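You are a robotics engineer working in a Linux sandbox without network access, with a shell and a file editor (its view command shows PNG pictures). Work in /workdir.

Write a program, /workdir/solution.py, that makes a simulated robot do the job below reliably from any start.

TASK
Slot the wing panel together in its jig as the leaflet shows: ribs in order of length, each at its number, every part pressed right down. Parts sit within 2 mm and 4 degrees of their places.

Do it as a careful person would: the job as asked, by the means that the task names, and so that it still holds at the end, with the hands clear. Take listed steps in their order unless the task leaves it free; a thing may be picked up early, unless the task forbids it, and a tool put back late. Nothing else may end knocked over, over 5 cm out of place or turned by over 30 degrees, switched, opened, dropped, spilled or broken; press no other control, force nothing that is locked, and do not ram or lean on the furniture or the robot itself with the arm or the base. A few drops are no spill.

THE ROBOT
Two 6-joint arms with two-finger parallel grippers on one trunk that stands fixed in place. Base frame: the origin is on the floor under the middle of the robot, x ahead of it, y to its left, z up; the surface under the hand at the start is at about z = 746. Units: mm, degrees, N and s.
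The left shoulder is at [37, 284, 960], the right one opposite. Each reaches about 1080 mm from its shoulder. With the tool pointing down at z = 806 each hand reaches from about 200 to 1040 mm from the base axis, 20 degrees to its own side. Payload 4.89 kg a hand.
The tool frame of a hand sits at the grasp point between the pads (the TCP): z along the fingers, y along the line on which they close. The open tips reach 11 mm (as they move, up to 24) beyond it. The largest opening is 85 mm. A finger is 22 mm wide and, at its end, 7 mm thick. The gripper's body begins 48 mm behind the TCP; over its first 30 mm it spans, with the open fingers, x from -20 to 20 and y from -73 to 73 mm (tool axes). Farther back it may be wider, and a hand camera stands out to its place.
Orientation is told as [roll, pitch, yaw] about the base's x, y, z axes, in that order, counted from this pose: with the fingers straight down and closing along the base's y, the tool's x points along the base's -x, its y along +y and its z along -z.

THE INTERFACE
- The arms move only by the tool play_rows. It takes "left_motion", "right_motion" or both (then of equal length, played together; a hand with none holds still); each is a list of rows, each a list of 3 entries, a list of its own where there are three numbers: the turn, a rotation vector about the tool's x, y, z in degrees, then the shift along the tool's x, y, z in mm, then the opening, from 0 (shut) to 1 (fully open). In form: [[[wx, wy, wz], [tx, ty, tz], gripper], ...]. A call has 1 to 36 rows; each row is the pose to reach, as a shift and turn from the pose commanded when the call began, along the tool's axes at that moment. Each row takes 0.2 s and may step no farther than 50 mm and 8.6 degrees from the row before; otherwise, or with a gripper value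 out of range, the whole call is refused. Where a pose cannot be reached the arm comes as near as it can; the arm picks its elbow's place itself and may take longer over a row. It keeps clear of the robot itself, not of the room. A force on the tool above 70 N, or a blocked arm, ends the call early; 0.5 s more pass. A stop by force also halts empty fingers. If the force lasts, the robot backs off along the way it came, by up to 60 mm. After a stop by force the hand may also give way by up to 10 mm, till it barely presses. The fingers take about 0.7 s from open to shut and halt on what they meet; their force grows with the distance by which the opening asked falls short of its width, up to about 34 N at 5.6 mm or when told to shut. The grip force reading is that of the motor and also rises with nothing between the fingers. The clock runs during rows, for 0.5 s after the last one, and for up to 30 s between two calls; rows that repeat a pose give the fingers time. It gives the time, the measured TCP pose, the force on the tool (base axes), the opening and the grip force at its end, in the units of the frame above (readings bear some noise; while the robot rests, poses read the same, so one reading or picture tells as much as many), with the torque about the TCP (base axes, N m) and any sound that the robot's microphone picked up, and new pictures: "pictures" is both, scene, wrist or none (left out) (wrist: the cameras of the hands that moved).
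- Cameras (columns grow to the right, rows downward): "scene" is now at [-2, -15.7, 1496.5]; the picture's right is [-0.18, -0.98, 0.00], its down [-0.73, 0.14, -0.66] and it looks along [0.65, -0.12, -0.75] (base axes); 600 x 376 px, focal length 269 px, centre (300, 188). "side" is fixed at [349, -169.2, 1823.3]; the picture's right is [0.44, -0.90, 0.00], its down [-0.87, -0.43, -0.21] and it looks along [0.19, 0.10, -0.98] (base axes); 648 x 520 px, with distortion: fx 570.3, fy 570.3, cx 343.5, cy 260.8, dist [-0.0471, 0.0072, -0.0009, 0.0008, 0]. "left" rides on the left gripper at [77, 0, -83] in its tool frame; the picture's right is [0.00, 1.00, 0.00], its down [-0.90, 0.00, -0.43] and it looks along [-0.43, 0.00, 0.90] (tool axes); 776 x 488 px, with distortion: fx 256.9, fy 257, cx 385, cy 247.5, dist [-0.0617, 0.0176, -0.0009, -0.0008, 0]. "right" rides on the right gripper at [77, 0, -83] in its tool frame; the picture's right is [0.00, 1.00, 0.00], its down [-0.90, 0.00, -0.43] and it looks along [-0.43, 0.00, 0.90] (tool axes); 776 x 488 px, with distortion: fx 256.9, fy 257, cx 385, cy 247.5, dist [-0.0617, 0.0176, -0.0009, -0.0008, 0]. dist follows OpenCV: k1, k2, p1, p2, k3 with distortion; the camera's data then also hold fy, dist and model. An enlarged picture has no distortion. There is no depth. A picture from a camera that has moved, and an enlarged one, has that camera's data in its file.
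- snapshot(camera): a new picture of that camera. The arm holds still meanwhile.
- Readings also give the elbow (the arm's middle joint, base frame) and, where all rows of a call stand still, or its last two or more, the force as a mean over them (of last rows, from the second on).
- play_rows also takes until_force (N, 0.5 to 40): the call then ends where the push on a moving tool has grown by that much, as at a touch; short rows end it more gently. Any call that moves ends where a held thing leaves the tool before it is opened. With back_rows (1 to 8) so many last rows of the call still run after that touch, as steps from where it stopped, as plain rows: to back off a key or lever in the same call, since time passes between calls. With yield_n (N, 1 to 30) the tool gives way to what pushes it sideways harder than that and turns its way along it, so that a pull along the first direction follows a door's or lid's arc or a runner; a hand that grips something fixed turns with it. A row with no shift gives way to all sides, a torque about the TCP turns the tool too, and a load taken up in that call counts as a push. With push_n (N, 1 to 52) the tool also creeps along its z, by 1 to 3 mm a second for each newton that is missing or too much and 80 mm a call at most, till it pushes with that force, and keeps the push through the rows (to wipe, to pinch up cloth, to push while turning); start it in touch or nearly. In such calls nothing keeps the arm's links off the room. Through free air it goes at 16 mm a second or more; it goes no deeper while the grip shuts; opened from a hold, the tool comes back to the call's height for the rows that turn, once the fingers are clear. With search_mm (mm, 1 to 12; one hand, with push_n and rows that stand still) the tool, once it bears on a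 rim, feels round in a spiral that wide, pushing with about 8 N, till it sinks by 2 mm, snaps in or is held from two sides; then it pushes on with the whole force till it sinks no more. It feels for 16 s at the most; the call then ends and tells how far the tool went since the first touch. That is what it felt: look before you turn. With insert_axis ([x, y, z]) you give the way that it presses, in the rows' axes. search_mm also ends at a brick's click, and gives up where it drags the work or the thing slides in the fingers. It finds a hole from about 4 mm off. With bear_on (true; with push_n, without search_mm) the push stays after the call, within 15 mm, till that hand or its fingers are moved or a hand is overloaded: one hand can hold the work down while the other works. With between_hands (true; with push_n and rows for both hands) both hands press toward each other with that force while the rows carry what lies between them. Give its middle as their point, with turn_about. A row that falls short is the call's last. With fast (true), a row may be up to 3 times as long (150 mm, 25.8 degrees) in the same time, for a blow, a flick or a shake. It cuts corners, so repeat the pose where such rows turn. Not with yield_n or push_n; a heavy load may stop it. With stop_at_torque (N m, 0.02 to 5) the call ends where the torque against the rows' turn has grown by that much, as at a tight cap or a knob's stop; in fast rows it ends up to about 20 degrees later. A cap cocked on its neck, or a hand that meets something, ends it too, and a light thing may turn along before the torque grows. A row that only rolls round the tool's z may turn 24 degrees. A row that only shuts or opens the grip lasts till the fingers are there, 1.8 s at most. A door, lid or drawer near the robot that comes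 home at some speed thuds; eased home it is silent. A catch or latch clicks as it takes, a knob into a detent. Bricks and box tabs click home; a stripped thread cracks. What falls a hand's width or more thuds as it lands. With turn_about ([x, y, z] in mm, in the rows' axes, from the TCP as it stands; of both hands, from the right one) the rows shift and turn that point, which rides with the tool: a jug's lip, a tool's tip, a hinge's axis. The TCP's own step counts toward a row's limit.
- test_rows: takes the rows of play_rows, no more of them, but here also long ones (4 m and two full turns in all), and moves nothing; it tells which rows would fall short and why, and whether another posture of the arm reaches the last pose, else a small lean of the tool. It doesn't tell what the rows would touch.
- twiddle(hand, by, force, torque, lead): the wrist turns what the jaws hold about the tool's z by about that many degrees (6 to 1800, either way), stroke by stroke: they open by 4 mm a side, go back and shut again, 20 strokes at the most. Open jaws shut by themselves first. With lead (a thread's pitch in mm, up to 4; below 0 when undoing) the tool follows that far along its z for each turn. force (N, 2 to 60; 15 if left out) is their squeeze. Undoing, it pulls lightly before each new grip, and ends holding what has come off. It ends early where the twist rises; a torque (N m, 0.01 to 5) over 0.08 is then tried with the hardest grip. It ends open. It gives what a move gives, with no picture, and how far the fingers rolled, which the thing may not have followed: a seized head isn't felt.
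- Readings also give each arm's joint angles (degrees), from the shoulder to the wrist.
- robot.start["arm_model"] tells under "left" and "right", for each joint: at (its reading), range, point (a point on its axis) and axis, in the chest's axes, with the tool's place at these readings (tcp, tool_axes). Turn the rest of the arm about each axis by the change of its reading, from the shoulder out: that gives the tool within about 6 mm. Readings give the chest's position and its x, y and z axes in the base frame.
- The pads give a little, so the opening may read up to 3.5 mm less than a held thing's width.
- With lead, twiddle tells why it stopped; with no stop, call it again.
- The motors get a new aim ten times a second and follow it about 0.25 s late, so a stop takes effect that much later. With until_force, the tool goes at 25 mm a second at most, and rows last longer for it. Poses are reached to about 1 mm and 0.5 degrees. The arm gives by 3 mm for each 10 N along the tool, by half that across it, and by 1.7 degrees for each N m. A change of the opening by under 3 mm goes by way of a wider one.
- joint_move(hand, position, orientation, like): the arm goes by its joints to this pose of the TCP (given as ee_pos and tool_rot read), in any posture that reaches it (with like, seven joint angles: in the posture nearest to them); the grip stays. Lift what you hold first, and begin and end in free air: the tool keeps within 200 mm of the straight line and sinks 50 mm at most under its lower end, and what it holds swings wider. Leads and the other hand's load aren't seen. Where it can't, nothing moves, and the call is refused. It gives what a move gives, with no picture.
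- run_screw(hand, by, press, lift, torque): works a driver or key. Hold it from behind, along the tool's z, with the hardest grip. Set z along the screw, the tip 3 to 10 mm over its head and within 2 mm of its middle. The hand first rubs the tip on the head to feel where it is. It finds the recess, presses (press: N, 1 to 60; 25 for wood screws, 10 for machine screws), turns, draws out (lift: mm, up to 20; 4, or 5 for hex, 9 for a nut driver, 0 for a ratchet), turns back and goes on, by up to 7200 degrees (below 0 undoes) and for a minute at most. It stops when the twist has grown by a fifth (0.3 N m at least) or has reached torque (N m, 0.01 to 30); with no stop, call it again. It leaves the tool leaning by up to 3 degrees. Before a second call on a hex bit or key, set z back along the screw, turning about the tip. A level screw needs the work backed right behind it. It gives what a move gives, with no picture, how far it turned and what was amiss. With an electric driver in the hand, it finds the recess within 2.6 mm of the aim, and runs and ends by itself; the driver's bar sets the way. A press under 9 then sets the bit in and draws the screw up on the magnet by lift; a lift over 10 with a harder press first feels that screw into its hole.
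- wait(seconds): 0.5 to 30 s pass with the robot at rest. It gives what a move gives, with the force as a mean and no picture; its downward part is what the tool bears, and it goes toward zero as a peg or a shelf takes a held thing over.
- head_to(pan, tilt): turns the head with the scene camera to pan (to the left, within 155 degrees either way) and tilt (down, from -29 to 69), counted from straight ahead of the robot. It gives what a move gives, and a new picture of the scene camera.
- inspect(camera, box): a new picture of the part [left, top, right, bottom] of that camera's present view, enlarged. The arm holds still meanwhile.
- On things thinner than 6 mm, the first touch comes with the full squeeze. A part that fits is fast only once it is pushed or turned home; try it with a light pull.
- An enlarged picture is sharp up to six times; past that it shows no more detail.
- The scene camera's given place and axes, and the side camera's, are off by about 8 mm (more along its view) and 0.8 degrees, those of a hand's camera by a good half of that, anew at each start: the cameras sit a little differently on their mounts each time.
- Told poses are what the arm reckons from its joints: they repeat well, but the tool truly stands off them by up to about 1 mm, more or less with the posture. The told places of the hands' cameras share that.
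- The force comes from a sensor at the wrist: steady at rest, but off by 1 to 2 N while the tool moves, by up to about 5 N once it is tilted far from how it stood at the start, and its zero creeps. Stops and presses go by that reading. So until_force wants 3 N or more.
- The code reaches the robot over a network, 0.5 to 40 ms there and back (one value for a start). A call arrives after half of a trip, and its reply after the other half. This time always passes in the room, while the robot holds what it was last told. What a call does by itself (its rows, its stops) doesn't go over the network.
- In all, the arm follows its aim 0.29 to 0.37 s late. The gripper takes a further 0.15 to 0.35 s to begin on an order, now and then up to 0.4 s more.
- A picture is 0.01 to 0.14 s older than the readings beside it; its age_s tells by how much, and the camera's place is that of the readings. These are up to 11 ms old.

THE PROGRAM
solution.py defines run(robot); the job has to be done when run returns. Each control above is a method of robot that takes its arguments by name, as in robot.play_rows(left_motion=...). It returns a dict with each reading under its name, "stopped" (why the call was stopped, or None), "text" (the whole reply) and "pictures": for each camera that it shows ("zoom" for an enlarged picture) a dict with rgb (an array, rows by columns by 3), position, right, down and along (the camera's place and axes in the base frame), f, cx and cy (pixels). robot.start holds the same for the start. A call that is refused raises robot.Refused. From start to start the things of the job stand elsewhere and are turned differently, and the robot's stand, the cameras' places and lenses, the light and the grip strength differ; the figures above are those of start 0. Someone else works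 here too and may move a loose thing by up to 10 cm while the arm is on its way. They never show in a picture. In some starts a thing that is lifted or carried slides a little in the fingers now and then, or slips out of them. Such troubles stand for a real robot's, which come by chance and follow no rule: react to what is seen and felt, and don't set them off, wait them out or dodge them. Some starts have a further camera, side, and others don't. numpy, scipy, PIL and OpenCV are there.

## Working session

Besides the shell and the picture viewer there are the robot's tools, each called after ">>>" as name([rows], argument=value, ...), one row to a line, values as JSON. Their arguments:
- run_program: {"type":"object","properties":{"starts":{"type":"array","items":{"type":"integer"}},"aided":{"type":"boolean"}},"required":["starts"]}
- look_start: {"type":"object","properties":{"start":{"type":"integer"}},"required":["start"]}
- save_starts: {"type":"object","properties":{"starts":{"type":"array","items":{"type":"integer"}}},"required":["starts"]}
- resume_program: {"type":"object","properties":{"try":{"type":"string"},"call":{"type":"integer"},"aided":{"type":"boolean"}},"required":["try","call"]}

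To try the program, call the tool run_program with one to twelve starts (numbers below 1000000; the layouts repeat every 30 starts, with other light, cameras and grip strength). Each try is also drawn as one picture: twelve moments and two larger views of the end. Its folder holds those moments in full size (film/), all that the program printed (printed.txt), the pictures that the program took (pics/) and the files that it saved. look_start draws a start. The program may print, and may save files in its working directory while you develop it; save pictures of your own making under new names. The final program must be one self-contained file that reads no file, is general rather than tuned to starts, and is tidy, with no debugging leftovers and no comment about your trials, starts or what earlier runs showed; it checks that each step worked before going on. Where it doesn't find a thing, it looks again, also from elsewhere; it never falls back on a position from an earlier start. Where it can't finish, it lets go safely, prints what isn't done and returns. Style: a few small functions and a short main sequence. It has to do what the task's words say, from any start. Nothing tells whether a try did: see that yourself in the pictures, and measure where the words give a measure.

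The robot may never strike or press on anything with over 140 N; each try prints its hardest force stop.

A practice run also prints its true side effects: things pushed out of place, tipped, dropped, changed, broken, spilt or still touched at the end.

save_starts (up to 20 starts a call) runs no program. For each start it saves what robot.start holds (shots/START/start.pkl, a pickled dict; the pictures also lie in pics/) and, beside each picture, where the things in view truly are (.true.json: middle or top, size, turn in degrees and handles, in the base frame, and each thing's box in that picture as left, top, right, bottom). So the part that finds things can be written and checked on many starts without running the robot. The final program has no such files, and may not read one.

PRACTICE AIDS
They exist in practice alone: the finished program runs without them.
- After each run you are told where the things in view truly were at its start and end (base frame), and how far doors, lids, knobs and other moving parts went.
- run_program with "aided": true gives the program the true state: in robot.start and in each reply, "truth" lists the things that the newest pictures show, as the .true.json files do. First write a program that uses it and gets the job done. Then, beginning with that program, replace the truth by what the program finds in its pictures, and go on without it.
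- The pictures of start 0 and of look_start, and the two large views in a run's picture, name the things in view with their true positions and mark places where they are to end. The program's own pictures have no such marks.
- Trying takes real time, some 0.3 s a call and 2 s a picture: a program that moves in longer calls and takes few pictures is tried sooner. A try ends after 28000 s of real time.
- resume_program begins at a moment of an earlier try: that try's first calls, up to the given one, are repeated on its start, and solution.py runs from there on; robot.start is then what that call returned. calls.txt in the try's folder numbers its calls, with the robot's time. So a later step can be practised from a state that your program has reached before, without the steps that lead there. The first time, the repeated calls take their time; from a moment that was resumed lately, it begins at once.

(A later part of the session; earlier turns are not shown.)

```bash
cd /workdir; cat src/g_work.py src/h_main.py dev/dbg.py
```

```text
# ---------------------------------------------------------------- picking a part up

STRETCH = 870.0
LEAN = 40.0


def twist(pose):
    """How far a hand in this pose is turned from straight ahead."""
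    return abs(yaw_of(pose @ DOWN))


def seating_spots(part):
    """Where along the part the fingers may be when it goes into the jig."""
    return part.grip[0] + np.array([0, -38, 38, -76, 76] if part.long else [0])


class Grip:
    """A way to take a part that lies as in this pose from above; pose is the hand's in the part's frame."""

    def __init__(self, part, lying, spot, aside=0.0):
        roll = roll_of(lying)
        section = carry(rolled(roll), part.points[abs(part.points[:, 0] - spot) < 12])
        low, high = section.min(0), section.max(0)
        self.seats = abs(roll) < LEAN and spot in seating_spots(part)
        tips = part.grip[1] if self.seats else low[2] - 1.5
        self.slack = max(1.5, min(high[2] - 6, 14) - tips) if abs(roll) < LEAN else 3.5
        self.width, self.depth = high[1] - low[1], high[2] - tips
        turn = 180 * (abs(yaw_of(lying)) > (90 if part.long else 130))
        self.pose = rolled(-roll) @ flat(spot, (low[1] + high[1]) / 2 + aside, tips + TIP, turn) @ DOWN

    def clashes(self, pose, points):
        """Whether the fingers or knuckles would meet any of these points, with the part at this pose."""
        x, y, z = carry(inv(pose @ self.pose), points).T
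        beside, over = abs(y) - self.width / 2, TIP - z
        return ((abs(x) < 13) & (beside < 12) & (over > 0) | (abs(x) < 21) & (beside < 45) & (over > 36)).any()


def grips(part, others):
    """The ways to take the part where it is, best first."""
    obstacles = points_of(others)
    spots = sorted(np.arange(part.ends[0] + 6, part.ends[1] - 2, 13), key=lambda x: abs(x - part.grip[0] - 65))
    if abs(roll_of(part.pose)) < LEAN:
        spots = [*seating_spots(part), *spots]
    found = (Grip(part, part.pose, spot, aside) for spot in spots for aside in (0, 2.5, -2.5))
    return [grip for grip in found if not grip.clashes(part.pose, obstacles)]


def confirm(part, view, others, shift, turn):
    """Checks in a new picture that the part is still about where it was; returns its pose and share of ends."""
    axes = abs(rolled(-roll_of(part.pose))[:3, :3])
    pose, sides, ends = fit_part(part, part.pose, [view], np.r_[axes @ shift, axes @ (0, 0, turn)], others)
    note(part.name + ' look', [view], pose, part.pose, sides, ends)  #DBG
    if sides < .6:
        raise Trouble(f"the {part.name} is no longer where it was")
    return pose, ends


def approach(hand, part, others):
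    """Goes over the part and takes a closer look at where it is."""
    hand.make_room(part.pose)
    above = part.pose @ Grip(part, part.pose, part.grip[0]).pose @ frame((10, 0, -160) if part.long else (-30, 0, -75))
    hand.travel(above, above, gap=85)
    part.pose, ends = confirm(part, hand.zoom(carry(part.pose, part.points)), others, (6, 6, 0), 2)
    if ends < .5:
        raise Trouble(f"the {part.name} is no longer where it was")


def reach_down(hand, part, grip, others):
    """Lowers the open fingers beside the part; if something is in their way, goes back up."""
    goal = part.pose @ grip.pose
    over = goal @ frame((0, 0, -grip.depth - 5))
    confirm(part, hand.look(over, gap=grip.width + 8), others, (0, 2, 0), .5)
    hand.move(goal, stride=5, until_force=8 if grip.seats else 4)
    short = (inv(hand.pose) @ goal)[2, 3]
    note(part.name + ' reach', [], hand.pose, goal, grip.slack, grip.width, grip.pose[0, 3])  #DBG
    if short > grip.slack:
        hand.move(over, stride=15)
    return short <= grip.slack


def close_on(hand, part, pose, grip):
    """Shuts the fingers on the part, which rights itself between them if it only leans."""
    hand.grip(0)
    hold = inv(hand.pose) @ pose
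    lean = roll_of(DOWN @ hold)
    if abs(lean) < 60 and abs(hand.opening - part.width) < 2:
        hold = hold @ rolled(-lean)
        hold[1, 3] = 0
    elif abs(lean) < 8 or not 2.5 < hand.opening < grip.width + 3:
        hand.release()
        raise Trouble(f"the {part.name} was not between the fingers")
    hand.part, hand.hold, hand.ready = part, hold, grip.seats and abs(roll_of(DOWN @ hold)) < 1


def pick(hand, part, others):
    """Takes the part from above and lifts it."""
    approach(hand, part, others)
    for grip in grips(part, others)[:9]:
        if reach_down(hand, part, grip, others):
            close_on(hand, part, part.pose, grip)
            hand.move(flat(z=12) @ hand.pose, hand.clear(hand.load), stride=20)
            return
    raise Trouble(f"there is no room to take the {part.name}")


def handiest(hands, part):
    """The hand for this part: it has to reach, and a lying part's top has to point to the other hand."""
    lying = abs(roll_of(part.pose)) > LEAN
    left = Grip(part, part.pose, 0).pose[2, 1] < 0 if lying else not part.long
    needed = [part.pose] if lying else [part.pose, part.place]
    return min(hands, key=lambda hand: max(STRETCH, *map(hand.distance, needed)) + (left != (hand.sign > 0)))


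def hand_over(giver, others):
    """Passes a part that is held on its side to the other hand, which takes it by its top."""
    part, taker = giver.part, giver.other
    roll = roll_of(DOWN @ giver.hold)
    place = carry(inv(giver.hold), (0, 0, 0))[0] - part.grip[0]
    if abs(roll) < 65 or abs(place) < 34 or (abs(roll) < 125 and giver.hold[1, 2] * giver.sign > 0):
        raise Trouble(f"the {part.name} has to be taken anew")
    giver.make_room(flat())
    shown = tool(-70, 15 * giver.sign, 150, 0, 0, -45 * giver.sign)
    giver.move(raised(giver.pose, 150), flat(-70, 0, 150) @ DOWN, shown)
    facing = tool(0, 0, 0, 0, 0, 45 * giver.sign) @ DOWN
    lying = inv(facing) @ giver.load
    grip = Grip(part, lying @ rolled(-roll_of(lying) * (abs(roll) < 125)), part.grip[0])
    taker.travel(giver.load @ grip.pose @ frame((-15, 0, -80)), gap=grip.width + 16)
    measure_hold(giver, others, (6, 3, 3, 15, 5, 5))
    goal = giver.load @ grip.pose
    taker.move(goal @ frame((0, 0, -grip.depth - 8)))
    taker.move(goal, stride=5, until_force=4)
    note(part.name + ' handover', [], taker.pose, goal)  #DBG
    close_on(taker, part, giver.load, grip)
    giver.release()
    giver.rest()
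    taker.move(flat(*taker.pose[:3, 3]) @ DOWN)
    return taker


def take(hands, part, others):
    """Gets the part into a hand, upright if it can, and returns that hand."""
    hand = handiest(hands, part)
    hand.make_room(part.place)
    pick(hand, part, others)
    return hand if hand.ready else hand_over(hand, others)


# ---------------------------------------------------------------- putting a part down

def bring(hand, poses, height):
    """Carries the held part to this height over the handiest of these poses, which it returns."""
    goal = min(poses, key=lambda pose: twist(pose @ inv(hand.hold)))
    hand.make_room(goal)
    way = [hand.clear(flat(min(0, 50 - pose[0, 3])) @ pose) for pose in (hand.load, goal)]
    hand.move(*way, hand.clear(goal), flat(z=height) @ goal @ inv(hand.hold))
    return goal


def park(hand, others):
    """Puts the held part on the free bench in front of the jig, as it is held."""
    part, obstacles = hand.part, points_of(others)
    lying = rolled(roll_of(DOWN @ hand.hold))
    x = max((-100, -140, -180), key=lambda x: np.maximum(abs(obstacles[:, 0] - x), abs(obstacles[:, 1]) - 180).min(initial=35))
    z = TABLE - carry(lying, part.corners)[:, 2].min()
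    bring(hand, [flat(x, 0, z, yaw) @ lying for yaw in (90, -90)], 12)
    hand.nudge((0, 0, -16), 8, until_force=4)
    part.pose = flat(*hand.load[:2, 3], TABLE, yaw_of(hand.load)) if hand.ready else None
    hand.release()


def station(part, watcher):
    """Where the free hand watches a part go in."""
    (x, y), side = part.place[:2, 3], watcher.sign
    return tool(x - 140, 55 * side, 185, -8 * side, -26) if part.long else tool(x + 20, y + 170 * side, 130, -90 * side, -25)


def anchored(view, part, others):
    """Corrects a picture of a rib by the seated spars that it shows."""
    shifts = []
    for spar, pose in others[:0 if part.long else 2]:
        found, share, _ = fit_part(spar, pose, [view], (0, 2, 0, 0, 0, 0), [pair for pair in others if pair[0] is not spar])
        if share > .7:
            shifts.append((found - pose)[:3, 3])
    if shifts:
        view.pose = frame(-np.mean(shifts, 0)) @ view.pose
    return view


def measure_hold(hand, others, play):
    """Sees with both cameras how the part sits in the fingers."""
    part = hand.part
    views = [hand.other.zoom(carry(hand.load, part.points)), hand.zoom(carry(hand.pose, [[0, 0, 15], [90, 0, 15]]))]
    views = [anchored(view, part, others + [(part, hand.load)]) if hand.ready else view for view in views]
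    pose, sides, ends = fit_part(part, hand.load, views, play, others)
    note(part.name + ' held', views, pose, hand.load, sides, ends)  #DBG
    if min(sides, ends) < .55:
        raise Trouble(f"the {part.name} was not recognised in the fingers")
    hand.hold = inv(hand.pose) @ pose


def seat(hand, place, others):
    """Lowers the held part into its slots, feeling for them, and presses it down."""
    part = hand.part
    for _ in range(4):
        measure_hold(hand, others, (8, .8, 6, .5, 5, .4))
        hand.settle(flat(z=part.lift) @ place @ inv(hand.hold))
        for _ in range(2):
            hand.nudge((0, 0, place[2, 3] - hand.load[2, 3] - 2), 8, until_force=4)
            note(part.name + ' down', [], hand.load, place)  #DBG
            if hand.load[2, 3] < place[2, 3] + 1.5:
                break
            hand.play(STILL, push_n=8, search_mm=2)
            note(part.name + ' search', [], hand.load, place)  #DBG
            if hand.load[2, 3] < place[2, 3] + 1.5:
                break
        if hand.load[2, 3] < place[2, 3] + 1.5:
            for _ in range(3 * part.long):
                slide = (inv(hand.load) @ place)[0, 3]
                if abs(slide) > .5:
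                    hand.nudge(slide * place[:3, 0], 2)
            hand.play(STILL * 2, push_n=15)
            note(part.name + ' press', [], hand.load, place)  #DBG
            return
        hand.move(flat(z=place[2, 3] + part.lift - hand.load[2, 3]) @ hand.pose, stride=8)
    raise Trouble(f"the {part.name} does not go into its slots")


def fit(hand, others):
    """Seats the held part and checks it with the other hand's camera."""
    part, watcher = hand.part, hand.other
    if not hand.ready or hand.distance(part.place) > STRETCH + 50 or min(twist(p @ inv(hand.hold)) for p in part.places) > 130:
        raise Trouble(f"the {part.name} has to be taken anew")
    place = bring(hand, part.places, part.lift)
    watcher.travel(station(part, watcher), gap=85)
    seat(hand, place, others)
    hand.release()
    view = anchored(watcher.zoom(carry(place, part.points)), part, others + [(part, place)])
    part.pose, sides, ends = fit_part(part, place, [view], (3, .5, 6, .5, 2, .4), others)
    note(part.name + ' after', [view], part.pose, place, sides, ends)  #DBG
    if min(sides, ends) < .55 or not part.seated():
        raise Trouble(f"the {part.name} is not down in its place")


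# ---------------------------------------------------------------- the job

def set_up(robot):
    """Finds the jig, turning the head if need be, and returns both hands, calibrated on it."""
    score, jig = spot_board(View(robot.start["pictures"]["scene"]), BENCH)
    for pan in (0, -30, 30):
        if score < .45:
            score, jig = spot_board(View(robot.head_to(pan=pan, tilt=50)["pictures"]["scene"]), BENCH)
    if score < .45:
        raise Trouble("the jig is not to be seen")
    left, right = Hand(robot, "left", jig), Hand(robot, "right", jig)
    left.other, right.other = right, left
    return left, right


def look_around(hands, shift):
    """Pictures from over the bench, each taken by the nearer hand."""
    views = []
    for y in (0, -150, -300, -450, 150, 300, 450):
        post = flat(*shift) @ tool(110 if y % 300 else 20, y, 320)
        hand = min(hands, key=lambda hand: hand.distance(post))
        hand.make_room(post)
        hand.travel(post, post, gap=85)
        views.append(hand.enlarge([130, 0, 646, 324]))
    return views


def survey(hands, parts):
    """Checks the seated parts and finds all others, looking from elsewhere too if one is missing."""
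    views = []
    for shift in ((0, 0, 0), (-110, 60, -40)):
        views += look_around(hands, shift)
        for part in parts:
            if part.seated():
                pose, sides, ends = fit_part(part, part.pose, views, (4, 2, 5, 0, 200 / part.length, 200 / part.length), around(part, parts), fine=.4)
                note(part.name + ' check', [], pose, part.pose, sides, ends)  #DBG
                if sides > .55 and abs(carry(pose, part.corners) - carry(part.pose, part.corners)).max() < 3.5:
                    continue
            part.pose = None
        lost = [p for p in parts if p.pose is None]  #DBG
        find_parts(parts, views)
        report(views, lost, hands)  #DBG
        if all(part.pose is not None for part in parts):
            return


def assemble(hands, parts):
    """Fits the parts in their order, after moving the later ones off the jig."""
    for number, part in enumerate(parts):
        if part.seated():
            continue
        if part.pose is None:
            raise Trouble(f"the {part.name} is not to be seen")
        for loose, pose in around(part, parts[number:]):
            x, y, _ = carry(pose, loose.points).T
            if not loose.seated() and ((abs(x - 85) < 105) & (abs(y) < 170)).any():
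                park(take(hands, loose, around(loose, parts)), around(loose, parts))
        fit(take(hands, part, around(part, parts)), around(part, parts))


def let_go(hands, parts):
    """Puts down whatever is still held."""
    for hand in hands:
        if hand.part:
            park(hand, around(hand.part, parts))


def run(robot):
    robot = LOG[0] = Logger(robot)  #DBG
    parts, hands = kit(), ()
    for _ in range(14):
        try:
            hands = hands or set_up(robot)
            let_go(hands, parts)
            for hand in reversed(hands):
                if hand.white is None:
                    hand.calibrate()
            survey(hands, parts)
            if all(part.seated() for part in parts):
                break
            assemble(hands, parts)
        except (Trouble, robot.Refused) as trouble:
            print(trouble)
            print('TROUBLE', robot.n)  #DBG
    let_go(hands, parts)
    for hand in hands:
        hand.rest()
    missing = [part.name for part in parts if not part.seated()]
    print("Not in place: " + ", ".join(missing) if missing else "The wing panel is together.")
    dump()  #DBG
# ---- development helpers
import pickle, time
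np.set_printoptions(precision=2, suppress=True, linewidth=170)
def draw(view, items, others=()):
    im = np.clip(np.exp(view.image) - 12, 0, 255).astype(np.uint8)
    im = cv2.resize(im, None, fx=2, fy=2, interpolation=cv2.INTER_CUBIC)
    for part, pose in items:
        m = seen_edges(part, pose, view, others)
        for u in view.pixels(carry(pose, part.points[m])):
            cv2.circle(im, tuple(int(round(a)) for a in (u * 2 + .5) * 4), 5, (0, 80, 255), -1, cv2.LINE_AA, 2)
    return im[..., ::-1]
def p6(T): return np.r_[T[:3, 3], turn_of(T)]
class Logger:
    def __init__(s, robot):
        s.r = robot; s.start = robot.start; s.Refused = robot.Refused; s.truth = list(robot.start.get('truth', [])); s.seen = []; s.n = 0; s.times = []; s.last = robot.start
    def __getattr__(s, name):
        def call(**kw):
            t0 = time.time(); r = getattr(s.r, name)(**kw); s.n += 1
            s.times.append((name, time.time() - t0, r.get('t', 0), len(r.get('pictures') or ())))
            if r.get('truth'): s.truth = r['truth']
            if 't' in r: s.last = r
            if r.get('truth'): s.seen = s.seen[-200:] + r['truth']
            snd = [l[:160] for l in r['text'].split('\n') if name in ('play_rows', 'wait') and not l.startswith(('left', 'right', 'chest', 'head', 't:', 'stopped', 'pictures', 'truth')) and l.strip()]
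            snd = [l for l in snd if 'since the first touch' not in l]
            if (r.get("stopped") and "as was asked" not in r["stopped"] and 'it sank' not in r['stopped']) or snd: print('   [%d t=%s]' % (s.n, r.get('t')), str(r.get('stopped'))[:150], snd)
            return r
        return call
VIEWS = []
def keep(tag, views, **kw):
    out = []
    for v in views:
        d = dict(v.__dict__); d['image'] = cv2.imencode('.png', np.round(np.exp(v.image) - 12).astype(np.uint8))[1]
        d['blinds'] = [([FINGER, KNUCKLE, PALM].index(a), b) for a, b in v.blinds]
        out.append(d)
    VIEWS.append(dict(tag=tag, views=out, **kw))
def dump(): print(' ' * 2600); dump2()
def dump2(): pickle.dump(VIEWS, open('views.pkl', 'wb'))
def load(run):
    L = pickle.load(open(run + '/views.pkl', 'rb'))
    for e in L:
        vs = []
        for d in e['views']:
            v = View.__new__(View); v.__dict__.update(d)
            v.image = np.log(cv2.imdecode(d['image'], 1).astype(np.float32) + 12)
            v.blinds = [([FINGER, KNUCKLE, PALM][a], b) for a, b in d['blinds']]
            vs.append(v)
        e['views'] = vs
    return L
def true_parts(truth, J):
    out = {}
    for t in truth:
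        n = t['name'].replace(' strip', '')
        if n == 'wing rib':
            L = max(t['size']); n = 'rib %d' % round((180 - L) / 9); T = flat(*t['centre'][:2], t['foot_top_z'][0], t['yaw'] + 90) @ flat(45.4 - L / 2)
        elif 'spar' in n or 'edge' in n:
            T = flat(*t['centre'][:2], t['foot_top_z'][0], t['yaw'] + 180)
        else: continue
        out[n] = (inv(J) @ T, t['tilt'], t['foot_top_z'])
    return out
LOG = [None]
def note(tag, views, pose=None, ref=None, *shares):
    r = LOG[0]
    if views: keep(tag, views, pose=pose, ref=ref, truth=list(r.truth) if r else None, n=r and r.n)
    print('%4d %5.0f %-22s' % (r.n if r else 0, r.last['t'] if r else 0, tag), p6(inv(ref) @ pose) if ref is not None else '', *['%.2f' % s for s in shares])
def report(views, lost, hands):
    r = LOG[0]; T = true_parts(r.seen, hands[1].jig) if r else {}; r.seen = []
    keep('survey', views, truth=T, n=r.n, jig=hands[1].jig, found={p.name: p.pose for p in lost})
    for p in lost:
        if p.pose is None: print('  LOST', p.name); continue
        odd = p.merit < 1.75 or abs(roll_of(p.pose)) > 2 or abs(p.pose[2, 0]) > .02 or len(lost) < 3
        if p.name in T:
            d = p6(inv(T[p.name][0]) @ p.pose); odd |= abs(d[:3]).max() > 2.5 or (abs(d[5]) > 2 and not p.symmetric)
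        if odd: print('  FOUND', p.name, '%.2f' % p.merit, p.pose[:3, 3], Rotation.from_matrix(p.pose[:3, :3]).as_euler('xyz', degrees=True), T[p.name][0][:3, 3] if p.name in T else '', T[p.name][1:] if p.name in T else '')
```

>>> run_program(starts=[14,1], aided=true)

```text
start 14: the program ran to its end; ended at 128 s after 49 calls; force stops 0; side effects: none; picture: runs/023_start14/film.png
truly, at the start (base frame, mm): wing rib middle [709.0, 263.0, 766.0], turned -90.0 degrees; wing rib middle [691.0, 236.0, 764.0], turned -90.0 degrees; wing rib middle [722.0, 209.0, 767.0], turned -90.0 degrees; wing rib middle [700.0, 182.0, 765.0], turned -90.0 degrees; wing rib middle [686.0, 155.0, 763.0], turned -90.0 degrees; wing rib middle [713.0, 128.0, 766.0], turned -90.0 degrees; wing rib middle [695.0, 101.0, 764.0], turned -90.0 degrees; wing rib middle [717.0, 74.0, 767.0], turned -90.0 degrees; wing rib middle [704.0, 47.0, 765.0], turned -90.0 degrees; main spar middle [760.0, -412.0, 761.0], turned 0.0 degrees; rear spar middle [663.0, -207.0, 758.0], turned 164.0 degrees; top spar middle [760.0, -474.0, 762.0], turned 0.0 degrees; leading edge strip middle [760.0, -507.0, 758.0], turned 0.0 degrees; trailing edge strip middle [760.0, -546.0, 756.0], turned 0.0 degrees; yellow video lead middle [686.0, 369.0, 743.0]; yellow video plug middle [779.0, 345.0, 746.0], turned -90.0 degrees
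truly, at the end (base frame, mm): wing rib middle [709.0, 263.0, 766.0], turned -90.0 degrees; wing rib middle [691.0, 236.0, 764.0], turned -90.0 degrees; wing rib middle [722.0, 209.0, 767.0], turned -90.0 degrees; wing rib middle [700.0, 182.0, 765.0], turned -90.0 degrees; wing rib middle [686.0, 155.0, 763.0], turned -90.0 degrees; wing rib middle [713.0, 128.0, 766.0], turned -90.0 degrees; wing rib middle [695.0, 101.0, 764.0], turned -90.0 degrees; wing rib middle [717.0, 74.0, 767.0], turned -90.0 degrees; wing rib middle [704.0, 47.0, 765.0], turned -90.0 degrees; main spar middle [760.0, -412.0, 761.0], turned 0.0 degrees; rear spar middle [663.0, -207.0, 758.0], turned 164.0 degrees; top spar middle [760.0, -474.0, 762.0], turned 0.0 degrees; leading edge strip middle [760.0, -507.0, 758.0], turned 0.0 degrees; trailing edge strip middle [760.0, -546.0, 756.0], turned 0.0 degrees; red power lead middle [658.0, 525.0, 742.0]; yellow video lead middle [686.0, 369.0, 743.0]

start 1: the program ran to its end; ended at 2238 s after 836 calls; force stops 0; side effects: none; picture: runs/023_start1/film.png
truly, at the start (base frame, mm): wing rib middle [609.0, 413.0, 766.0], turned -90.0 degrees; wing rib middle [591.0, 386.0, 764.0], turned -90.0 degrees; wing rib middle [622.0, 359.0, 767.0], turned -90.0 degrees; wing rib middle [600.0, 332.0, 765.0], turned -90.0 degrees; wing rib middle [586.0, 305.0, 763.0], turned -90.0 degrees; wing rib middle [613.0, 278.0, 766.0], turned -90.0 degrees; wing rib middle [595.0, 251.0, 764.0], turned -90.0 degrees; wing rib middle [618.0, 224.0, 767.0], turned -90.0 degrees; wing rib middle [604.0, 197.0, 765.0], turned -90.0 degrees; main spar middle [660.0, -262.0, 761.0], turned 0.0 degrees; rear spar middle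 [514.0, 32.0, 758.0], turned -2.0 degrees; top spar middle [660.0, -324.0, 762.0], turned 0.0 degrees; leading edge strip middle [660.0, -357.0, 758.0], turned 0.0 degrees; trailing edge strip middle [660.0, -396.0, 756.0], turned 0.0 degrees; yellow video plug middle [679.0, 495.0, 746.0], turned -90.0 degrees; yellow video lead middle [586.0, 519.0, 743.0]
truly, at the end (base frame, mm): wing rib middle [612.0, 8.0, 765.0], turned -89.0 degrees; wing rib middle [594.0, -144.0, 764.0], turned -89.0 degrees; wing rib middle [625.0, 123.0, 767.0], turned -89.0 degrees; wing rib middle [603.0, -68.0, 765.0], turned -89.0 degrees; wing rib middle [590.0, -182.0, 763.0], turned -88.0 degrees; wing rib middle [616.0, 46.0, 766.0], turned -89.0 degrees; wing rib middle [599.0, -106.0, 764.0], turned -89.0 degrees; wing rib middle [621.0, 84.0, 767.0], turned -89.0 degrees; wing rib middle [439.0, -52.0, 753.0], turned -180.0 degrees; main spar middle [564.0, -31.0, 761.0], turned -90.0 degrees; rear spar middle [610.0, -30.0, 758.0], turned 90.0 degrees; top spar middle [360.0, -29.0, 750.0], turned 90.0 degrees; leading edge strip middle [535.0, -30.0, 758.0], turned -90.0 degrees; trailing edge strip middle [591.0, -34.0, 772.0], turned 172.0 degrees; yellow video lead middle [586.0, 519.0, 743.0]; red power lead middle [558.0, 675.0, 742.0]
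```

```bash
cd /workdir; cat dev/sum.py; cut -c1-200 runs/023_start14/printed.txt | head -70
```

```text
import sys,re,numpy as np
for d in sys.argv[1:]:
    print('==',d); n={}
    for l in open(d+'/printed.txt'):
        l=l.rstrip()
        if not l.strip() or (l.startswith(('left cal','right cal')) and float(l.split()[-1])>.7): continue
        m=re.match(r'\s*(\d+)\s+(\d+) (.*?) (look|held|down|search|press|after|blocked|reach|check|handover)\s+\[(.*)\](.*)',l)
        if not m: print(l[:170]); continue
        k=m[4]; v=np.array(m[5].split(),float); sh=[float(a) for a in m[6].split()]
        n[k]=n.get(k,0)+1
        odd={'look':lambda:abs(v[:2]).max()>2.5 or sh[0]<.85,'held':lambda:abs(v[0])>2 or abs(v[2])>1.5 or abs(v[4])>.7 or min(sh)<.72,'down':lambda:v[2]>10.5,'search':lambda:v[2]>1.5,'press':lambda:False,
             'after':lambda:abs(v[:3]).max()>1.1 or min(sh)<.68,'blocked':lambda:True,'handover':lambda:True,'reach':lambda:v[2]<-1.5 or sh[0]==3.5,'check':lambda:abs(v[:3]).max()>1.8 or sh[0]<.65}[k]()
        if odd: print(l[:130])
    print(n)
right cal [ 638.99 -180.55  752.13] 0.15 [ 3.66 -2.96 -1.05] [0.03 0.17 0.31] 0.85
the left arm did not get where it was sent
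TROUBLE 9
the left arm did not get where it was sent
TROUBLE 12
the left arm did not get where it was sent
TROUBLE 15
the left arm did not get where it was sent
TROUBLE 18
the left arm did not get where it was sent
TROUBLE 21
the left arm did not get where it was sent
TROUBLE 24
the left arm did not get where it was sent
TROUBLE 27
the left arm did not get where it was sent
TROUBLE 30
the left arm did not get where it was sent
TROUBLE 33
the left arm did not get where it was sent
TROUBLE 36
the left arm did not get where it was sent
TROUBLE 39
the left arm did not get where it was sent
TROUBLE 42
the left arm did not get where it was sent
TROUBLE 45
the left arm did not get where it was sent
TROUBLE 48
Not in place: main spar, rear spar, leading edge, trailing edge, rib 1, rib 2, rib 3, rib 4, rib 5, rib 6, rib 7, rib 8, rib 9, top spar
                                                                                                                                                                                                        
```

```bash
cd /workdir; cut -c1-170 runs/023_start1/printed.txt | head -150
```

```text
right cal [540.31 -30.   751.97] -0.02 [-3.32 -5.53  3.75] [-0.51  0.38  0.12] 0.84
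left cal [538.54 -29.81 752.4 ] -0.07 [ 2.23  0.63 -6.96] [ 0.22  0.03 -0.35] 0.82
  FOUND leading edge 1.72 [ 120.09 -327.09    0.  ] [  0.     0.   179.98] [ 119.82 -326.95    0.03] (0, [752.0, 764.0])
  FOUND top spar 1.69 [ 120.1  -294.04    0.  ] [   0.      0.   -179.96] [ 119.81 -293.95    0.03] (0, [752.0, 772.0])
  28    98 rear spar look         [-0.09  0.03  0.    0.    0.    0.05] 1.00 0.90
  29   100 rear spar look         [ 0.   -0.03  0.    0.    0.    0.04] 1.00 0.89
  30   102 rear spar reach        [-0.6  -0.48 -0.33 -0.1  -0.2  -0.02] 5.00 4.00 0.00
  38   118 main spar look         [-0.2  -0.09  0.    0.    0.    0.  ] 0.99 0.92
  39   120 main spar look         [ 0.   -0.12  0.    0.    0.    0.05] 1.00 0.83
  40   122 main spar reach        [ 0.24  0.04  0.37  0.    0.2  -0.01] 10.00 4.00 0.00
  46   133 main spar held         [-0.16  0.64 -0.26  0.1  -0.03  0.01] 0.96 0.88
  50   139 main spar down         [-0.22  0.33 -0.26  0.1   0.17 -0.28]
  51   140 main spar press        [-0.32  0.42 -0.36  0.3   0.17 -0.28]
  54   144 main spar after        [ 0.    0.3  -0.23  0.15  0.   -0.04] 0.95 0.85
  57   154 rear spar look         [ 0.12 -0.2   0.    0.    0.    0.06] 0.99 0.92
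  58   159 rear spar look         [-0.   -0.12  0.    0.    0.    0.02] 1.00 0.85
  59   161 rear spar reach        [-0.18  0.04  0.07 -0.2   0.4   0.14] 5.00 4.00 0.00
  65   174 rear spar held         [ 0.13  0.67 -0.29  0.2   0.02 -0.11] 0.97 0.83
  67   178 rear spar down         [ 0.08  0.32 -0.39  0.1   0.02 -0.05]
  68   180 rear spar press        [-0.16  0.66 -0.59  0.4   0.12 -0.05]
  71   183 rear spar after        [-0.33  0.08 -0.23  0.15 -0.01 -0.08] 0.97 0.88
  74   191 leading edge look      [ 0.   -0.14  0.    0.    0.   -0.  ] 0.92 1.00
  75   193 leading edge look      [-0.    0.25  0.    0.    0.   -0.01] 0.98 0.00
  76   195 leading edge reach     [-0.43 -0.1   0.17 -0.3   0.   -0.24] 5.30 10.00 0.00
  82   206 leading edge held      [ 0.5  -0.35 -0.16  0.05  0.07  0.04] 0.98 1.00
  86   211 leading edge down      [ 0.22 -0.31  1.54  0.15 -0.13 -0.18]
  87   225 leading edge search    [-0.7  -0.16 -0.26  0.05 -0.33 -0.68]
  90   229 leading edge press     [ 0.2  -0.2  -0.46 -0.05 -0.33 -0.68]
  93   232 leading edge after     [ 0.11  0.03  0.26 -0.25  0.   -0.16] 0.95 0.94
  96   240 trailing edge look     [-0.09 -0.09  0.    0.    0.   -0.05] 1.00 1.00
  97   242 trailing edge look     [-0.    0.2   0.    0.    0.    0.03] 1.00 0.00
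  98   243 trailing edge reach    [-0.72  0.36  0.07 -0.   -0.2  -0.31] 1.70 15.60 0.00
   [101 t=250.6] stopped in row 19 (right hand): the held thing left the tool; the commanded pose is now the measured one []
DROP at [109.84   0.18  45.7 ] from [ 119.92 -366.01    0.  ] opening 0.0
the trailing edge slipped out of the fingers
TROUBLE 102
 116   272 main spar check        [-0.24 -0.45  0.16  0.   -0.02  0.02] 0.74 0.68
 116   272 rear spar check        [ 0.16 -0.76  0.43 -0.    0.08  0.17] 0.49 0.67
 116   272 leading edge check     [ 0.07  0.35 -1.6  -0.   -0.14  0.1 ] 0.64 0.83
  FOUND rear spar 1.65 [69.4   0.18  0.19] [  0.6    0.09 -89.9 ] [69.69  0.03  0.03] (0, [752.0, 765.0])
  FOUND trailing edge 1.66 [109.36  -7.56   3.36] [ 0.1   1.11 79.48] [109.7   -7.96   0.03] (1, [752.0, 768.0])
  FOUND top spar 1.66 [ 119.96 -294.12    0.  ] [   0.      0.   -179.98] [ 119.81 -293.95    0.03] (0, [752.0, 772.0])
 118   305 trailing edge look     [-0.03 -0.26  0.    0.   -0.   -0.04] 1.00 1.00
 119   308 trailing edge look     [-0.   -0.2  -0.   -0.   -0.   -0.05] 1.00 0.00
 120   309 trailing edge reach    [-0.47  0.3  -0.07  0.1  -0.21 -0.18] 1.71 15.61 0.00
 126   318 trailing edge held     [-0.27 -0.08  0.57 -0.1   0.01  0.3 ] 0.98 1.00
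 128   321 trailing edge down     [ 0.58 -0.02  3.91 -0.1  -0.58 -0.03]
 129   329 trailing edge search   [-0.02 -0.07  0.02  0.   -0.08 -0.03]
 130   331 trailing edge press    [-0.02 -0.12 -0.08 -0.1  -0.08  0.07]
 133   334 trailing edge after    [ 0.16  0.1   0.37 -0.1   0.   -0.  ] 0.98 0.95
 136   341 rib 1 look             [-0.23  0.23  0.    0.    0.   -0.  ] 1.00 0.98
 137   343 rib 1 look             [ 0.   -0.08  0.    0.    0.    0.  ] 1.00 1.00
 138   345 rib 1 reach            [ 0.24  0.14  0.2  -0.    0.   -0.1 ] 6.00 4.00 1.00
 144   356 rib 1 held             [ 0.05  0.59 -0.01 -0.3  -0.21  0.05] 0.95 0.93
 148   362 rib 1 down             [-0.21  0.43  8.2   0.    0.09  0.03]
 149   370 rib 1 search           [ 0.28  0.27 -0.4  -0.3   0.29 -0.07]
 150   372 rib 1 press            [ 0.33  0.26 -0.4  -0.3   0.19  0.03]
 153   375 rib 1 after            [-0.   -0.15  0.32 -0.3   0.06 -0.  ] 0.91 0.95
 156   381 rib 2 look             [ 0.14 -0.14  0.    0.    0.    0.06] 1.00 1.00
 157   384 rib 2 look             [0.   0.32 0.   0.   0.   0.05] 1.00 1.00
 158   386 rib 2 reach            [ 0.58  0.23 -0.1   0.1  -0.2   0.02] 6.00 4.00 1.00
 164   395 rib 2 held             [-0.61  0.64 -0.05 -0.3  -0.08 -0.2 ] 0.98 0.97
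 168   401 rib 2 down             [-0.06  0.04  0.26  0.3  -0.18  0.09]
 169   403 rib 2 press            [ 0.04  0.04  0.26  0.3  -0.18  0.09]
 172   406 rib 2 after            [-0.3  -0.41  0.41 -0.25 -0.    0.04] 0.90 0.96
 175   413 rib 3 look             [0.14 0.09 0.   0.   0.   0.  ] 1.00 1.00
 176   415 rib 3 look             [ 0.   -0.12  0.    0.    0.    0.1 ] 1.00 0.94
 177   417 rib 3 reach            [-0.24 -0.25  0.3  -0.3   0.2  -0.36] 6.00 4.00 1.00
 183   427 rib 3 held             [-0.66  0.53 -0.17 -0.3  -0.14  0.2 ] 0.92 1.00
 187   433 rib 3 down             [-0.04  0.37  0.13  0.2  -0.14  0.3 ]
 188   435 rib 3 press            [ 0.06  0.27  0.03  0.2  -0.14  0.3 ]
 191   438 rib 3 after            [ 0.14 -0.38  0.39 -0.4  -0.14  0.02] 0.89 0.95
 194   446 rib 4 look             [ 0.2  -0.14  0.    0.    0.   -0.07] 1.00 1.00
 195   448 rib 4 look             [0.   0.12 0.   0.   0.   0.1 ] 1.00 0.93
 196   450 rib 4 reach            [-0.71 -0.01  0.2   0.1  -0.1   0.  ] 6.00 4.00 1.00
 202   460 rib 4 held             [-0.19  0.32  0.12 -0.3  -0.31 -0.  ] 0.90 1.00
 206   467 rib 4 down             [ 0.05  0.34 -0.16 -0.   -0.01  0.07]
 207   468 rib 4 press            [ 0.15  0.24 -0.16 -0.   -0.01  0.07]
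 210   472 rib 4 after            [-0.    0.3   0.14  0.05 -0.18  0.32] 0.92 0.98
 213   478 rib 5 look             [-0.14  0.    0.    0.    0.    0.08] 1.00 1.00
 214   481 rib 5 look             [0.   0.32 0.   0.   0.   0.05] 1.00 0.98
 215   483 rib 5 reach            [ 0.13  0.24  0.3  -0.    0.1   0.12] 6.00 4.00 1.00
 221   493 rib 5 held             [-0.05  0.72  0.34 -0.3  -0.04 -0.08] 0.84 0.99
 224   497 rib 5 down             [ 0.25 -0.59  5.94  0.1  -0.04 -0.2 ]
 225   503 rib 5 search           [-0.94  0.25 -0.06  0.   -0.44  0.41]
 226   505 rib 5 press            [-0.84  0.15 -0.06  0.   -0.44  0.41]
 229   508 rib 5 after            [-0.51 -0.05  0.41 -0.   -0.2   0.32] 0.90 0.98
 232   516 rib 6 look             [-0.   -0.05  0.    0.    0.    0.05] 1.00 1.00
 233   518 rib 6 look             [-0.    0.03  0.    0.    0.    0.05] 1.00 0.98
 234   520 rib 6 reach            [ 0.21  0.39  0.2   0.1   0.1  -0.08] 6.00 4.00 1.00
 240   530 rib 6 held             [ 0.07  0.72  0.24 -0.25 -0.04 -0.04] 0.78 0.99
 244   536 rib 6 down             [0.43 0.05 9.14 0.05 0.06 0.25]
 245   541 rib 6 search           [ 0.66  0.85 -0.07 -0.15 -1.44 -0.15]
 246   542 rib 6 press            [ 0.76  0.75 -0.17 -0.15 -1.44 -0.15]
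 249   546 rib 6 after            [ 0.03 -0.12  0.83  0.2   0.06  0.03] 0.85 0.98
 252   553 rib 7 look             [-0.12 -0.2   0.    0.    0.   -0.03] 1.00 1.00
 253   555 rib 7 look             [0.   0.4  0.   0.   0.   0.15] 1.00 0.98
 254   557 rib 7 reach            [-1.11  0.01 -0.4  -0.1  -0.2  -0.18] 6.00 4.00 1.00
   [256 t=560.7] stopped in row 4 (left hand): the held thing left the tool; the commanded pose is now the measured one []
DROP at [ 41.7  280.72  45.1 ] from [ 41.9  280.86   0.  ] opening 0.0
the rib 7 slipped out of the fingers
TROUBLE 257
 271   581 main spar check        [-0.33 -0.27  0.07 -0.    0.03  0.06] 0.79 0.65
 271   581 rear spar check        [-0.07  0.6  -0.19  0.   -0.12 -0.12] 0.70 0.71
 271   581 leading edge check     [-0.    0.37 -1.37  0.   -0.13  0.17] 0.63 0.80
 271   581 trailing edge check    [ 0.14  0.28 -0.09  0.   -0.06  0.03] 0.37 0.50
 271   581 rib 1 check            [-0.12  0.05 -0.69 -0.   -0.14 -0.1 ] 0.64 0.77
 271   581 rib 2 check            [ 0.07  0.4  -0.62 -0.   -0.07 -0.3 ] 0.71 0.73
 271   581 rib 3 check            [-0.33  0.47 -0.81  0.   -0.06 -0.32] 0.66 0.71
 271   581 rib 4 check            [-0.34 -0.03 -0.53 -0.    0.26 -0.56] 0.65 0.82
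 271   581 rib 5 check            [ 0.4   0.23 -0.65 -0.   -0.06 -0.55] 0.76 0.84
 271   581 rib 6 check            [ 0.    0.72 -1.12  0.   -0.25 -0.38] 0.60 0.72
  FOUND trailing edge 1.59 [144.     0.42   0.  ] [ 0.    0.   76.69] [143.69   0.06   0.03] (0, [752.0, 760.0])
  FOUND rib 9 1.69 [ 41.91 334.86   0.  ] [ 0.    0.   -0.17] [ 41.47 335.02   0.03] (0, [752.0, 774.0])
  FOUND top spar 1.65 [ 120.15 -294.08    0.  ] [   0.      0.   -179.94] [ 119.81 -293.95    0.03] (0, [752.0, 772.0])
 273   614 rib 7 look             [ 0.  0.  0.  0.  0. -0.] 1.00 1.00
 274   615 rib 7 look             [0.   0.08 0.   0.   0.   0.1 ] 1.00 0.93
 275   617 rib 7 reach            [0.16 0.21 0.1  0.   0.   0.24] 6.00 4.00 1.00
 281   628 rib 7 held             [-0.33  0.4   0.5  -0.2   0.03  0.16] 0.73 0.94
 285   633 rib 7 down             [-0.01 -0.05  8.5   0.3   0.03 -0.03]
 286   651 rib 7 search           [-0.45  0.21 -0.41 -0.3  -0.27 -0.03]
 287   653 rib 7 press            [-0.45  0.14 -0.41 -0.6  -0.27  0.37]
 290   656 rib 7 after            [-0.39 -0.1   0.83  0.05 -0.11  0.04] 0.91 0.96
 293   665 rib 8 look             [-0.09  0.03  0.    0.    0.   -0.04] 1.00 1.00
 294   667 rib 8 look             [0.   0.17 0.   0.   0.   0.17] 1.00 0.93
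 295   669 rib 8 reach            [-0.23  0.02  0.1  -0.2   0.1   0.11] 6.00 4.00 1.00
 301   680 rib 8 held             [ 0.    0.56 -0.12 -0.2   0.13 -0.04] 0.74 0.91
 305   686 rib 8 down             [ 0.15 -0.3   9.17  0.1  -0.37 -0.06]
 306   691 rib 8 search           [ 0.51  0.13 -0.04 -0.21 -1.37 -0.56]
 307   692 rib 8 press            [ 0.61 -0.07 -0.04 -0.21 -1.37 -0.56]
 310   696 rib 8 after            [ 0.11 -0.23  0.51  0.15  0.2  -0.16] 0.81 0.91
 313   704 rib 9 look             [ 0.32 -0.23  0.    0.    0.    0.12] 1.00 0.91
 314   705 rib 9 look             [0.   0.28 0.   0.   0.   0.05] 1.00 0.88
 315   707 rib 9 reach            [-0.72 -0.16  0.5   0.2   0.3   0.08] 6.00 4.00 1.00
 321   718 rib 9 held             [-0.32  0.37 -0.35  0.   -0.08 -0.18] 0.86 0.84
 325   724 rib 9 down             [-0.15  0.34  0.16  0.    0.02 -0.23]
 326   726 rib 9 press            [-0.05  0.24  0.06  0.    0.02 -0.23]
 329   729 rib 9 after            [0.09 0.21 0.55 0.15 0.2  0.16] 0.85 0.80
 332   738 top spar look          [-0.09  0.11  0.    0.    0.   -0.05] 0.98 1.00
 333   741 top spar look          [-0.   -0.32  0.    0.    0.    0.22] 0.98 0.00
 334   742 top spar reach         [-0.36  0.43 -0.13 -0.1   0.1   0.29] 7.82 4.00 19.00
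 340   754 top spar held          [ 0.49 -0.62 -3.08 -0.35 -0.13 -0.1 ] 0.97 1.00
 344   760 top spar down          [ 0.52 -0.21 -0.05 -0.15 -0.03 -0.19]
 346   763 top spar press         [-0.08 -0.5  -0.05 -0.25 -0.03 -0.09]
 349   766 top spar after         [ 0.   -0.4  -0.03 -0.3  -0.05 -0.09] 0.95 1.00
 364   789 main spar check        [-0.18 -0.3   0.18 -0.    0.05  0.02] 0.86 0.65
 364   789 rear spar check        [-0.12  0.79 -0.38  0.   -0.03 -0.12] 0.71 0.63
 364   789 leading edge check     [ 0.12  0.35 -1.09  0.   -0.09  0.16] 0.64 0.77
 364   789 trailing edge check    [-0.3  -0.2   0.    0.    0.    0.02] 0.40 0.56
 364   789 rib 1 check            [ 0.05  0.25 -0.57 -0.   -0.12 -0.21] 0.67 0.76
```

```bash
cd /workdir; cut -c1-190 runs/023_start1/printed.txt | sed -n '151,400p' | grep -v " look  \| reach  \| check  " | head -90; sed -n '147,166p' runs/023_start1/printed.txt | cut -c1-120; ls -la runs/023_start1 runs/023_start14 | head -40; nproc; uptime
```

```text
  FOUND trailing edge 1.58 [146.  -0.   0.] [   0.      0.   -103.48] [143.69   0.06   0.03] (0, [752.0, 760.0])
the trailing edge has to be taken anew
TROUBLE 370
  FOUND trailing edge 2.25 [-99.73  -0.18 -12.  ] [  0.    0.  -89.7] [-100.31   -0.04  -11.97] (0, [740.0, 748.0])
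 398   877 trailing edge held     [ 0.72 -0.33  0.12 -0.2  -0.08 -0.2 ] 0.99 0.86
 402   883 trailing edge down     [-0.74 -0.47  8.52 -0.1   0.02  0.12]
 403   890 trailing edge search   [ 5.09 -4.96  6.32 -0.1  -0.29  1.12]
 404   891 trailing edge down     [ 4.31 -5.14  6.52 -0.1  -0.29  1.02]
 405   908 trailing edge search   [ 3.3  -5.45  6.12 -0.4  -0.28 -1.28]
 408   910 trailing edge held     [-0.12 -0.11  0.22 -0.15  0.07  0.3 ] 1.00 0.81
 412   915 trailing edge down     [ 0.05 -0.14  8.54  0.35 -0.21 -0.08]
 413   932 trailing edge search   [-0.53 -0.3   8.24  0.14 -0.51 -0.28]
 414   934 trailing edge down     [-0.51 -0.4   8.34  0.14 -0.51 -0.28]
 415   951 trailing edge search   [ 3.06 -3.52  7.44 -0.05 -0.41  0.72]
 418   952 trailing edge held     [-0.23 -0.15 -0.14  0.2  -0.05 -0.37] 0.99 0.86
 421   956 trailing edge down     [ 0.18  0.22  8.6   0.05 -0.06 -0.15]
 422   973 trailing edge search   [-0.46  0.06  8.4   0.05 -0.16 -0.35]
 423   974 trailing edge down     [-1.02  0.6   8.4  -0.05 -0.16 -0.85]
 424   992 trailing edge search   [-1.4   0.58  8.31 -0.05 -0.46 -0.95]
 427   993 trailing edge held     [-0.34  0.34  0.31  0.15  0.24  0.36] 1.00 0.95
 431   998 trailing edge down     [ 0.13  0.49  8.92  0.2  -0.22  0.01]
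 432  1015 trailing edge search   [-0.09  0.25  8.72 -0.01 -0.12 -2.09]
 433  1016 trailing edge down     [-0.19  0.79  9.02 -0.11 -0.22 -1.59]
 434  1034 trailing edge search   [-0.01  1.06  8.72  0.19 -0.22 -1.99]
the trailing edge does not go into its slots
TROUBLE 435
  FOUND trailing edge 2.27 [-99.98   1.21 -12.  ] [ 0.    0.   89.67] [-100.31    0.96  -11.97] (0, [740.0, 748.0])
 464  1092 trailing edge held     [ 0.38 -0.55 -1.42  0.3   0.05  0.36] 1.00 1.00
 467  1097 trailing edge down     [-0.03 -0.35  6.69 -0.2   0.05 -0.12]
DROP at [139.72   2.45   8.68] from [-99.87   1.01 -12.  ] opening 0.0
the trailing edge slipped out of the fingers
TROUBLE 469
  FOUND trailing edge 1.61 [145.74  -0.42   0.  ] [   0.      0.   -103.56] [143.69   0.06   0.03] (0, [752.0, 760.0])
the trailing edge has to be taken anew
TROUBLE 490
  FOUND trailing edge 2.25 [-99.98   0.3  -12.  ] [  0.     0.   -89.99] [-100.31   -0.04  -11.97] (0, [740.0, 748.0])
 518  1224 trailing edge held     [ 1.32 -0.32  0.08 -0.05  0.03 -0.24] 0.99 0.95
 522  1229 trailing edge down     [ 0.52 -0.21  8.39 -0.25 -0.07 -0.26]
 523  1246 trailing edge search   [-0.02 -0.41  8.09 -0.35  0.03 -1.76]
 524  1247 trailing edge down     [-0.34 -0.55  8.59 -0.25 -0.07 -1.26]
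 525  1265 trailing edge search   [-0.65 -0.14  8.29 -0.35 -0.07 -0.96]
 528  1266 trailing edge held     [-0.41  0.06  0.08  0.2   0.24  0.21] 1.00 0.95
 532  1271 trailing edge down     [ 0.26 -0.09  8.39 -0.15 -0.23  0.15]
 533  1288 trailing edge search   [ 0.36  0.27  8.18 -0.35 -0.03 -0.35]
 534  1290 trailing edge down     [ 0.59  0.43  8.88 -0.35  0.07 -0.55]
 535  1307 trailing edge search   [ 0.98  0.99  8.57  0.35  0.16 -2.55]
 538  1308 trailing edge held     [5.7  0.24 0.38 0.2  0.09 0.29] 0.97 0.62
 542  1313 trailing edge down     [ 0.81 -0.25  8.76  0.05  0.06  0.14]
 543  1331 trailing edge search   [ 0.06 -0.75  8.54 -0.37 -0.53 -1.37]
 544  1332 trailing edge down     [-0.47 -0.22  8.64 -0.27 -0.53 -1.37]
 545  1349 trailing edge search   [-0.26 -0.    8.4  -0.26 -0.23 -1.97]
 548  1350 trailing edge held     [-7.15  0.12 -0.12  0.25  0.36  0.18] 0.98 0.81
 552  1356 trailing edge down     [-0.36  0.32  8.95  0.19 -0.38  0.42]
 553  1373 trailing edge search   [-0.03  0.8   8.75 -0.11 -0.28  0.41]
 554  1374 trailing edge down     [ 0.13  1.13  9.15 -0.12 -0.38 -0.39]
 555  1391 trailing edge search   [ 0.72  2.34  9.25  0.19 -0.18 -1.38]
the trailing edge does not go into its slots
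TROUBLE 556
  FOUND trailing edge 2.27 [-99.36   2.04 -12.  ] [ 0.    0.   89.26] [-99.31   1.96 -11.97] (0, [740.0, 748.0])
  FOUND top spar 1.60 [45.58  7.77 26.8 ] [178.85  -1.7   89.97] [45.69  7.02 11.03] (0, [763.0, 783.0])
the top spar is no longer where it was
TROUBLE 577
  FOUND trailing edge 2.29 [-99.2    2.05 -12.  ] [ 0.    0.   89.25] [-99.31   1.96 -11.97] (0, [740.0, 748.0])
  FOUND top spar 1.49 [45.87  7.61 10.22] [-0.52  0.12 89.9 ] [45.69  7.02 11.03] (0, [763.0, 783.0])
the top spar has to be taken anew
TROUBLE 598
  FOUND trailing edge 2.28 [-99.45   2.08 -12.  ] [ 0.    0.   89.25] [-99.31   1.96 -11.97] (0, [740.0, 748.0])
  FOUND top spar 1.91 [-176.24   -2.67    0.  ] [  0.     0.   -89.65] [-180.31    0.93  -11.97] (0, [740.0, 760.0])
 626  1551 trailing edge held     [ 0.08 -0.24  0.51  0.   -0.    0.05] 0.97 1.00
 630  1556 trailing edge down     [-0.36  0.17  9.61 -0.2   0.1   0.12]
 631  1574 trailing edge search   [-0.87 -0.3   9.43 -0.6  -0.49 -0.98]
 632  1575 trailing edge down     [-1.04 -0.03  9.73 -0.61 -0.49 -1.18]
 633  1592 trailing edge search   [-0.85  1.12  9.41 -0.   -0.   -2.98]
 636  1593 trailing edge held     [-0.49  0.05 -0.25  0.1   0.21  0.29] 1.00 0.90
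 640  1599 trailing edge down     [-0.44  0.49  9.36  0.1   0.21  0.01]
 641  1616 trailing edge search   [ 0.27  1.2   9.36 -0.5  -0.08 -0.69]
 642  1617 trailing edge down     [ 0.65  1.97  9.86 -0.1  -0.08 -0.69]
 643  1634 trailing edge search   [ 1.28  2.63  9.56 -0.2   0.22 -0.49]
 646  1635 trailing edge held     [-0.32 -0.08 -0.    0.15  0.15 -0.02] 1.00 0.90
 650  1641 trailing edge down     [-0.12  0.46  9.66  0.15 -0.23  0.09]
 651  1658 trailing edge search   [-0.16  0.08  9.26  0.04 -0.43 -0.31]
 652  1659 trailing edge down     [-0.39 -0.    9.46  0.24 -0.53 -0.71]
 653  1677 trailing edge search   [-0.41  0.42  9.26  0.04 -0.53 -1.31]
 656  1678 trailing edge held     [0.18 0.29 0.22 0.25 0.56 0.1 ] 1.00 0.90
 660  1683 trailing edge down     [-0.49 -0.76  9.49 -0.11 -0.07 -0.22]
 661  1700 trailing edge search   [-0.9  -0.89  9.29 -0.11 -0.27 -1.42]
 662  1701 trailing edge down     [-1.12 -1.53  9.19  0.19 -0.27 -1.01]
 663  1719 trailing edge search   [-0.46 -1.06  8.89  0.19 -0.17 -1.91]
the trailing edge does not go into its slots
TROUBLE 664
 364   789 rear spar check        [-0.12  0.79 -0.38  0.   -0.03 -0.12] 0.71 0.63
 364   789 leading edge check     [ 0.12  0.35 -1.09  0.   -0.09  0.16] 0.64 0.77
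 364   789 trailing edge check    [-0.3  -0.2   0.    0.    0.    0.02] 0.40 0.56
 364   789 rib 1 check            [ 0.05  0.25 -0.57 -0.   -0.12 -0.21] 0.67 0.76
 364   789 rib 2 check            [ 0.24  0.57 -0.5   0.   -0.07 -0.4 ] 0.71 0.64
 364   789 rib 3 check            [-0.07  0.6  -0.69 -0.    0.06 -0.26] 0.69 0.71
 364   789 rib 4 check            [-0.11  0.03 -0.38  0.    0.09 -0.56] 0.72 0.80
 364   789 rib 5 check            [ 0.7   0.23 -0.5   0.    0.06 -0.41] 0.79 0.73
 364   789 rib 6 check            [ 0.24  0.27 -0.93  0.   -0.07 -0.13] 0.69 0.70
 364   789 rib 7 check            [ 0.44  0.25 -0.77 -0.    0.03 -0.07] 0.75 0.73
 364   789 rib 8 check            [-0.31  0.63 -0.16 -0.   -0.23 -0.12] 0.80 0.67
 364   789 rib 9 check            [-0.19  0.4   0.19 -0.   -0.69 -0.32] 0.86 0.68
 364   789 top spar check         [ 0.31  0.27 -0.51 -0.   -0.09 -0.03] 0.83 0.73
  FOUND trailing edge 1.58 [146.  -0.   0.] [   0.      0.   -103.48] [143.69   0.06   0.03] (0, [752.0, 760.0])
 366   813 trailing edge look     [ 1.46 -1.6   0.    0.    0.    0.18] 0.98 0.73
 367   815 trailing edge look     [-0.  -0.2  0.   0.   0.   0. ] 1.00 1.00
 368   816 trailing edge reach    [ 0.11 -0.36 -1.13 -0.2   0.   -0.32] 3.90 15.60 57.45
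the trailing edge has to be taken anew
TROUBLE 370
 388   849 main spar check        [-0.4  -0.4   0.15  0.    0.06  0.06] 0.86 0.68
runs/023_start1:
total 109540
drwxr-xr-x  4 agent agent      4096 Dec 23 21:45 .
drwxr-xr-x 37 agent agent      4096 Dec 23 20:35 ..
-rw-r--r--  1 agent agent     18232 Jan  1  1970 calls.txt
drwxr-xr-x  2 agent agent      4096 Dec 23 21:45 film
-rw-r--r--  1 agent agent   1599208 Jan  1  1970 film.png
drwxr-xr-x  2 agent agent     20480 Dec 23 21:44 pics
-rw-r--r--  1 agent agent     38979 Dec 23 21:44 printed.txt
-rw-r--r--  1 agent agent     52046 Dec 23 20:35 solution.py
-rw-r--r--  1 agent agent 110410770 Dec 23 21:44 views.pkl

runs/023_start14:
total 1636
drwxr-xr-x  4 agent agent    4096 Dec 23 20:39 .
drwxr-xr-x 37 agent agent    4096 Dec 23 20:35 ..
-rw-r--r--  1 agent agent     979 Jan  1  1970 calls.txt
drwxr-xr-x  2 agent agent    4096 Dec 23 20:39 film
-rw-r--r--  1 agent agent 1590506 Jan  1  1970 film.png
drwxr-xr-x  2 agent agent    4096 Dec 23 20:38 pics
-rw-r--r--  1 agent agent    3576 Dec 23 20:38 printed.txt
-rw-r--r--  1 agent agent   52046 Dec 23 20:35 solution.py
-rw-r--r--  1 agent agent       5 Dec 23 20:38 views.pkl
2
 21:48:43 up  6:23,  0 users,  load average: 0.00, 0.03, 0.06
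```

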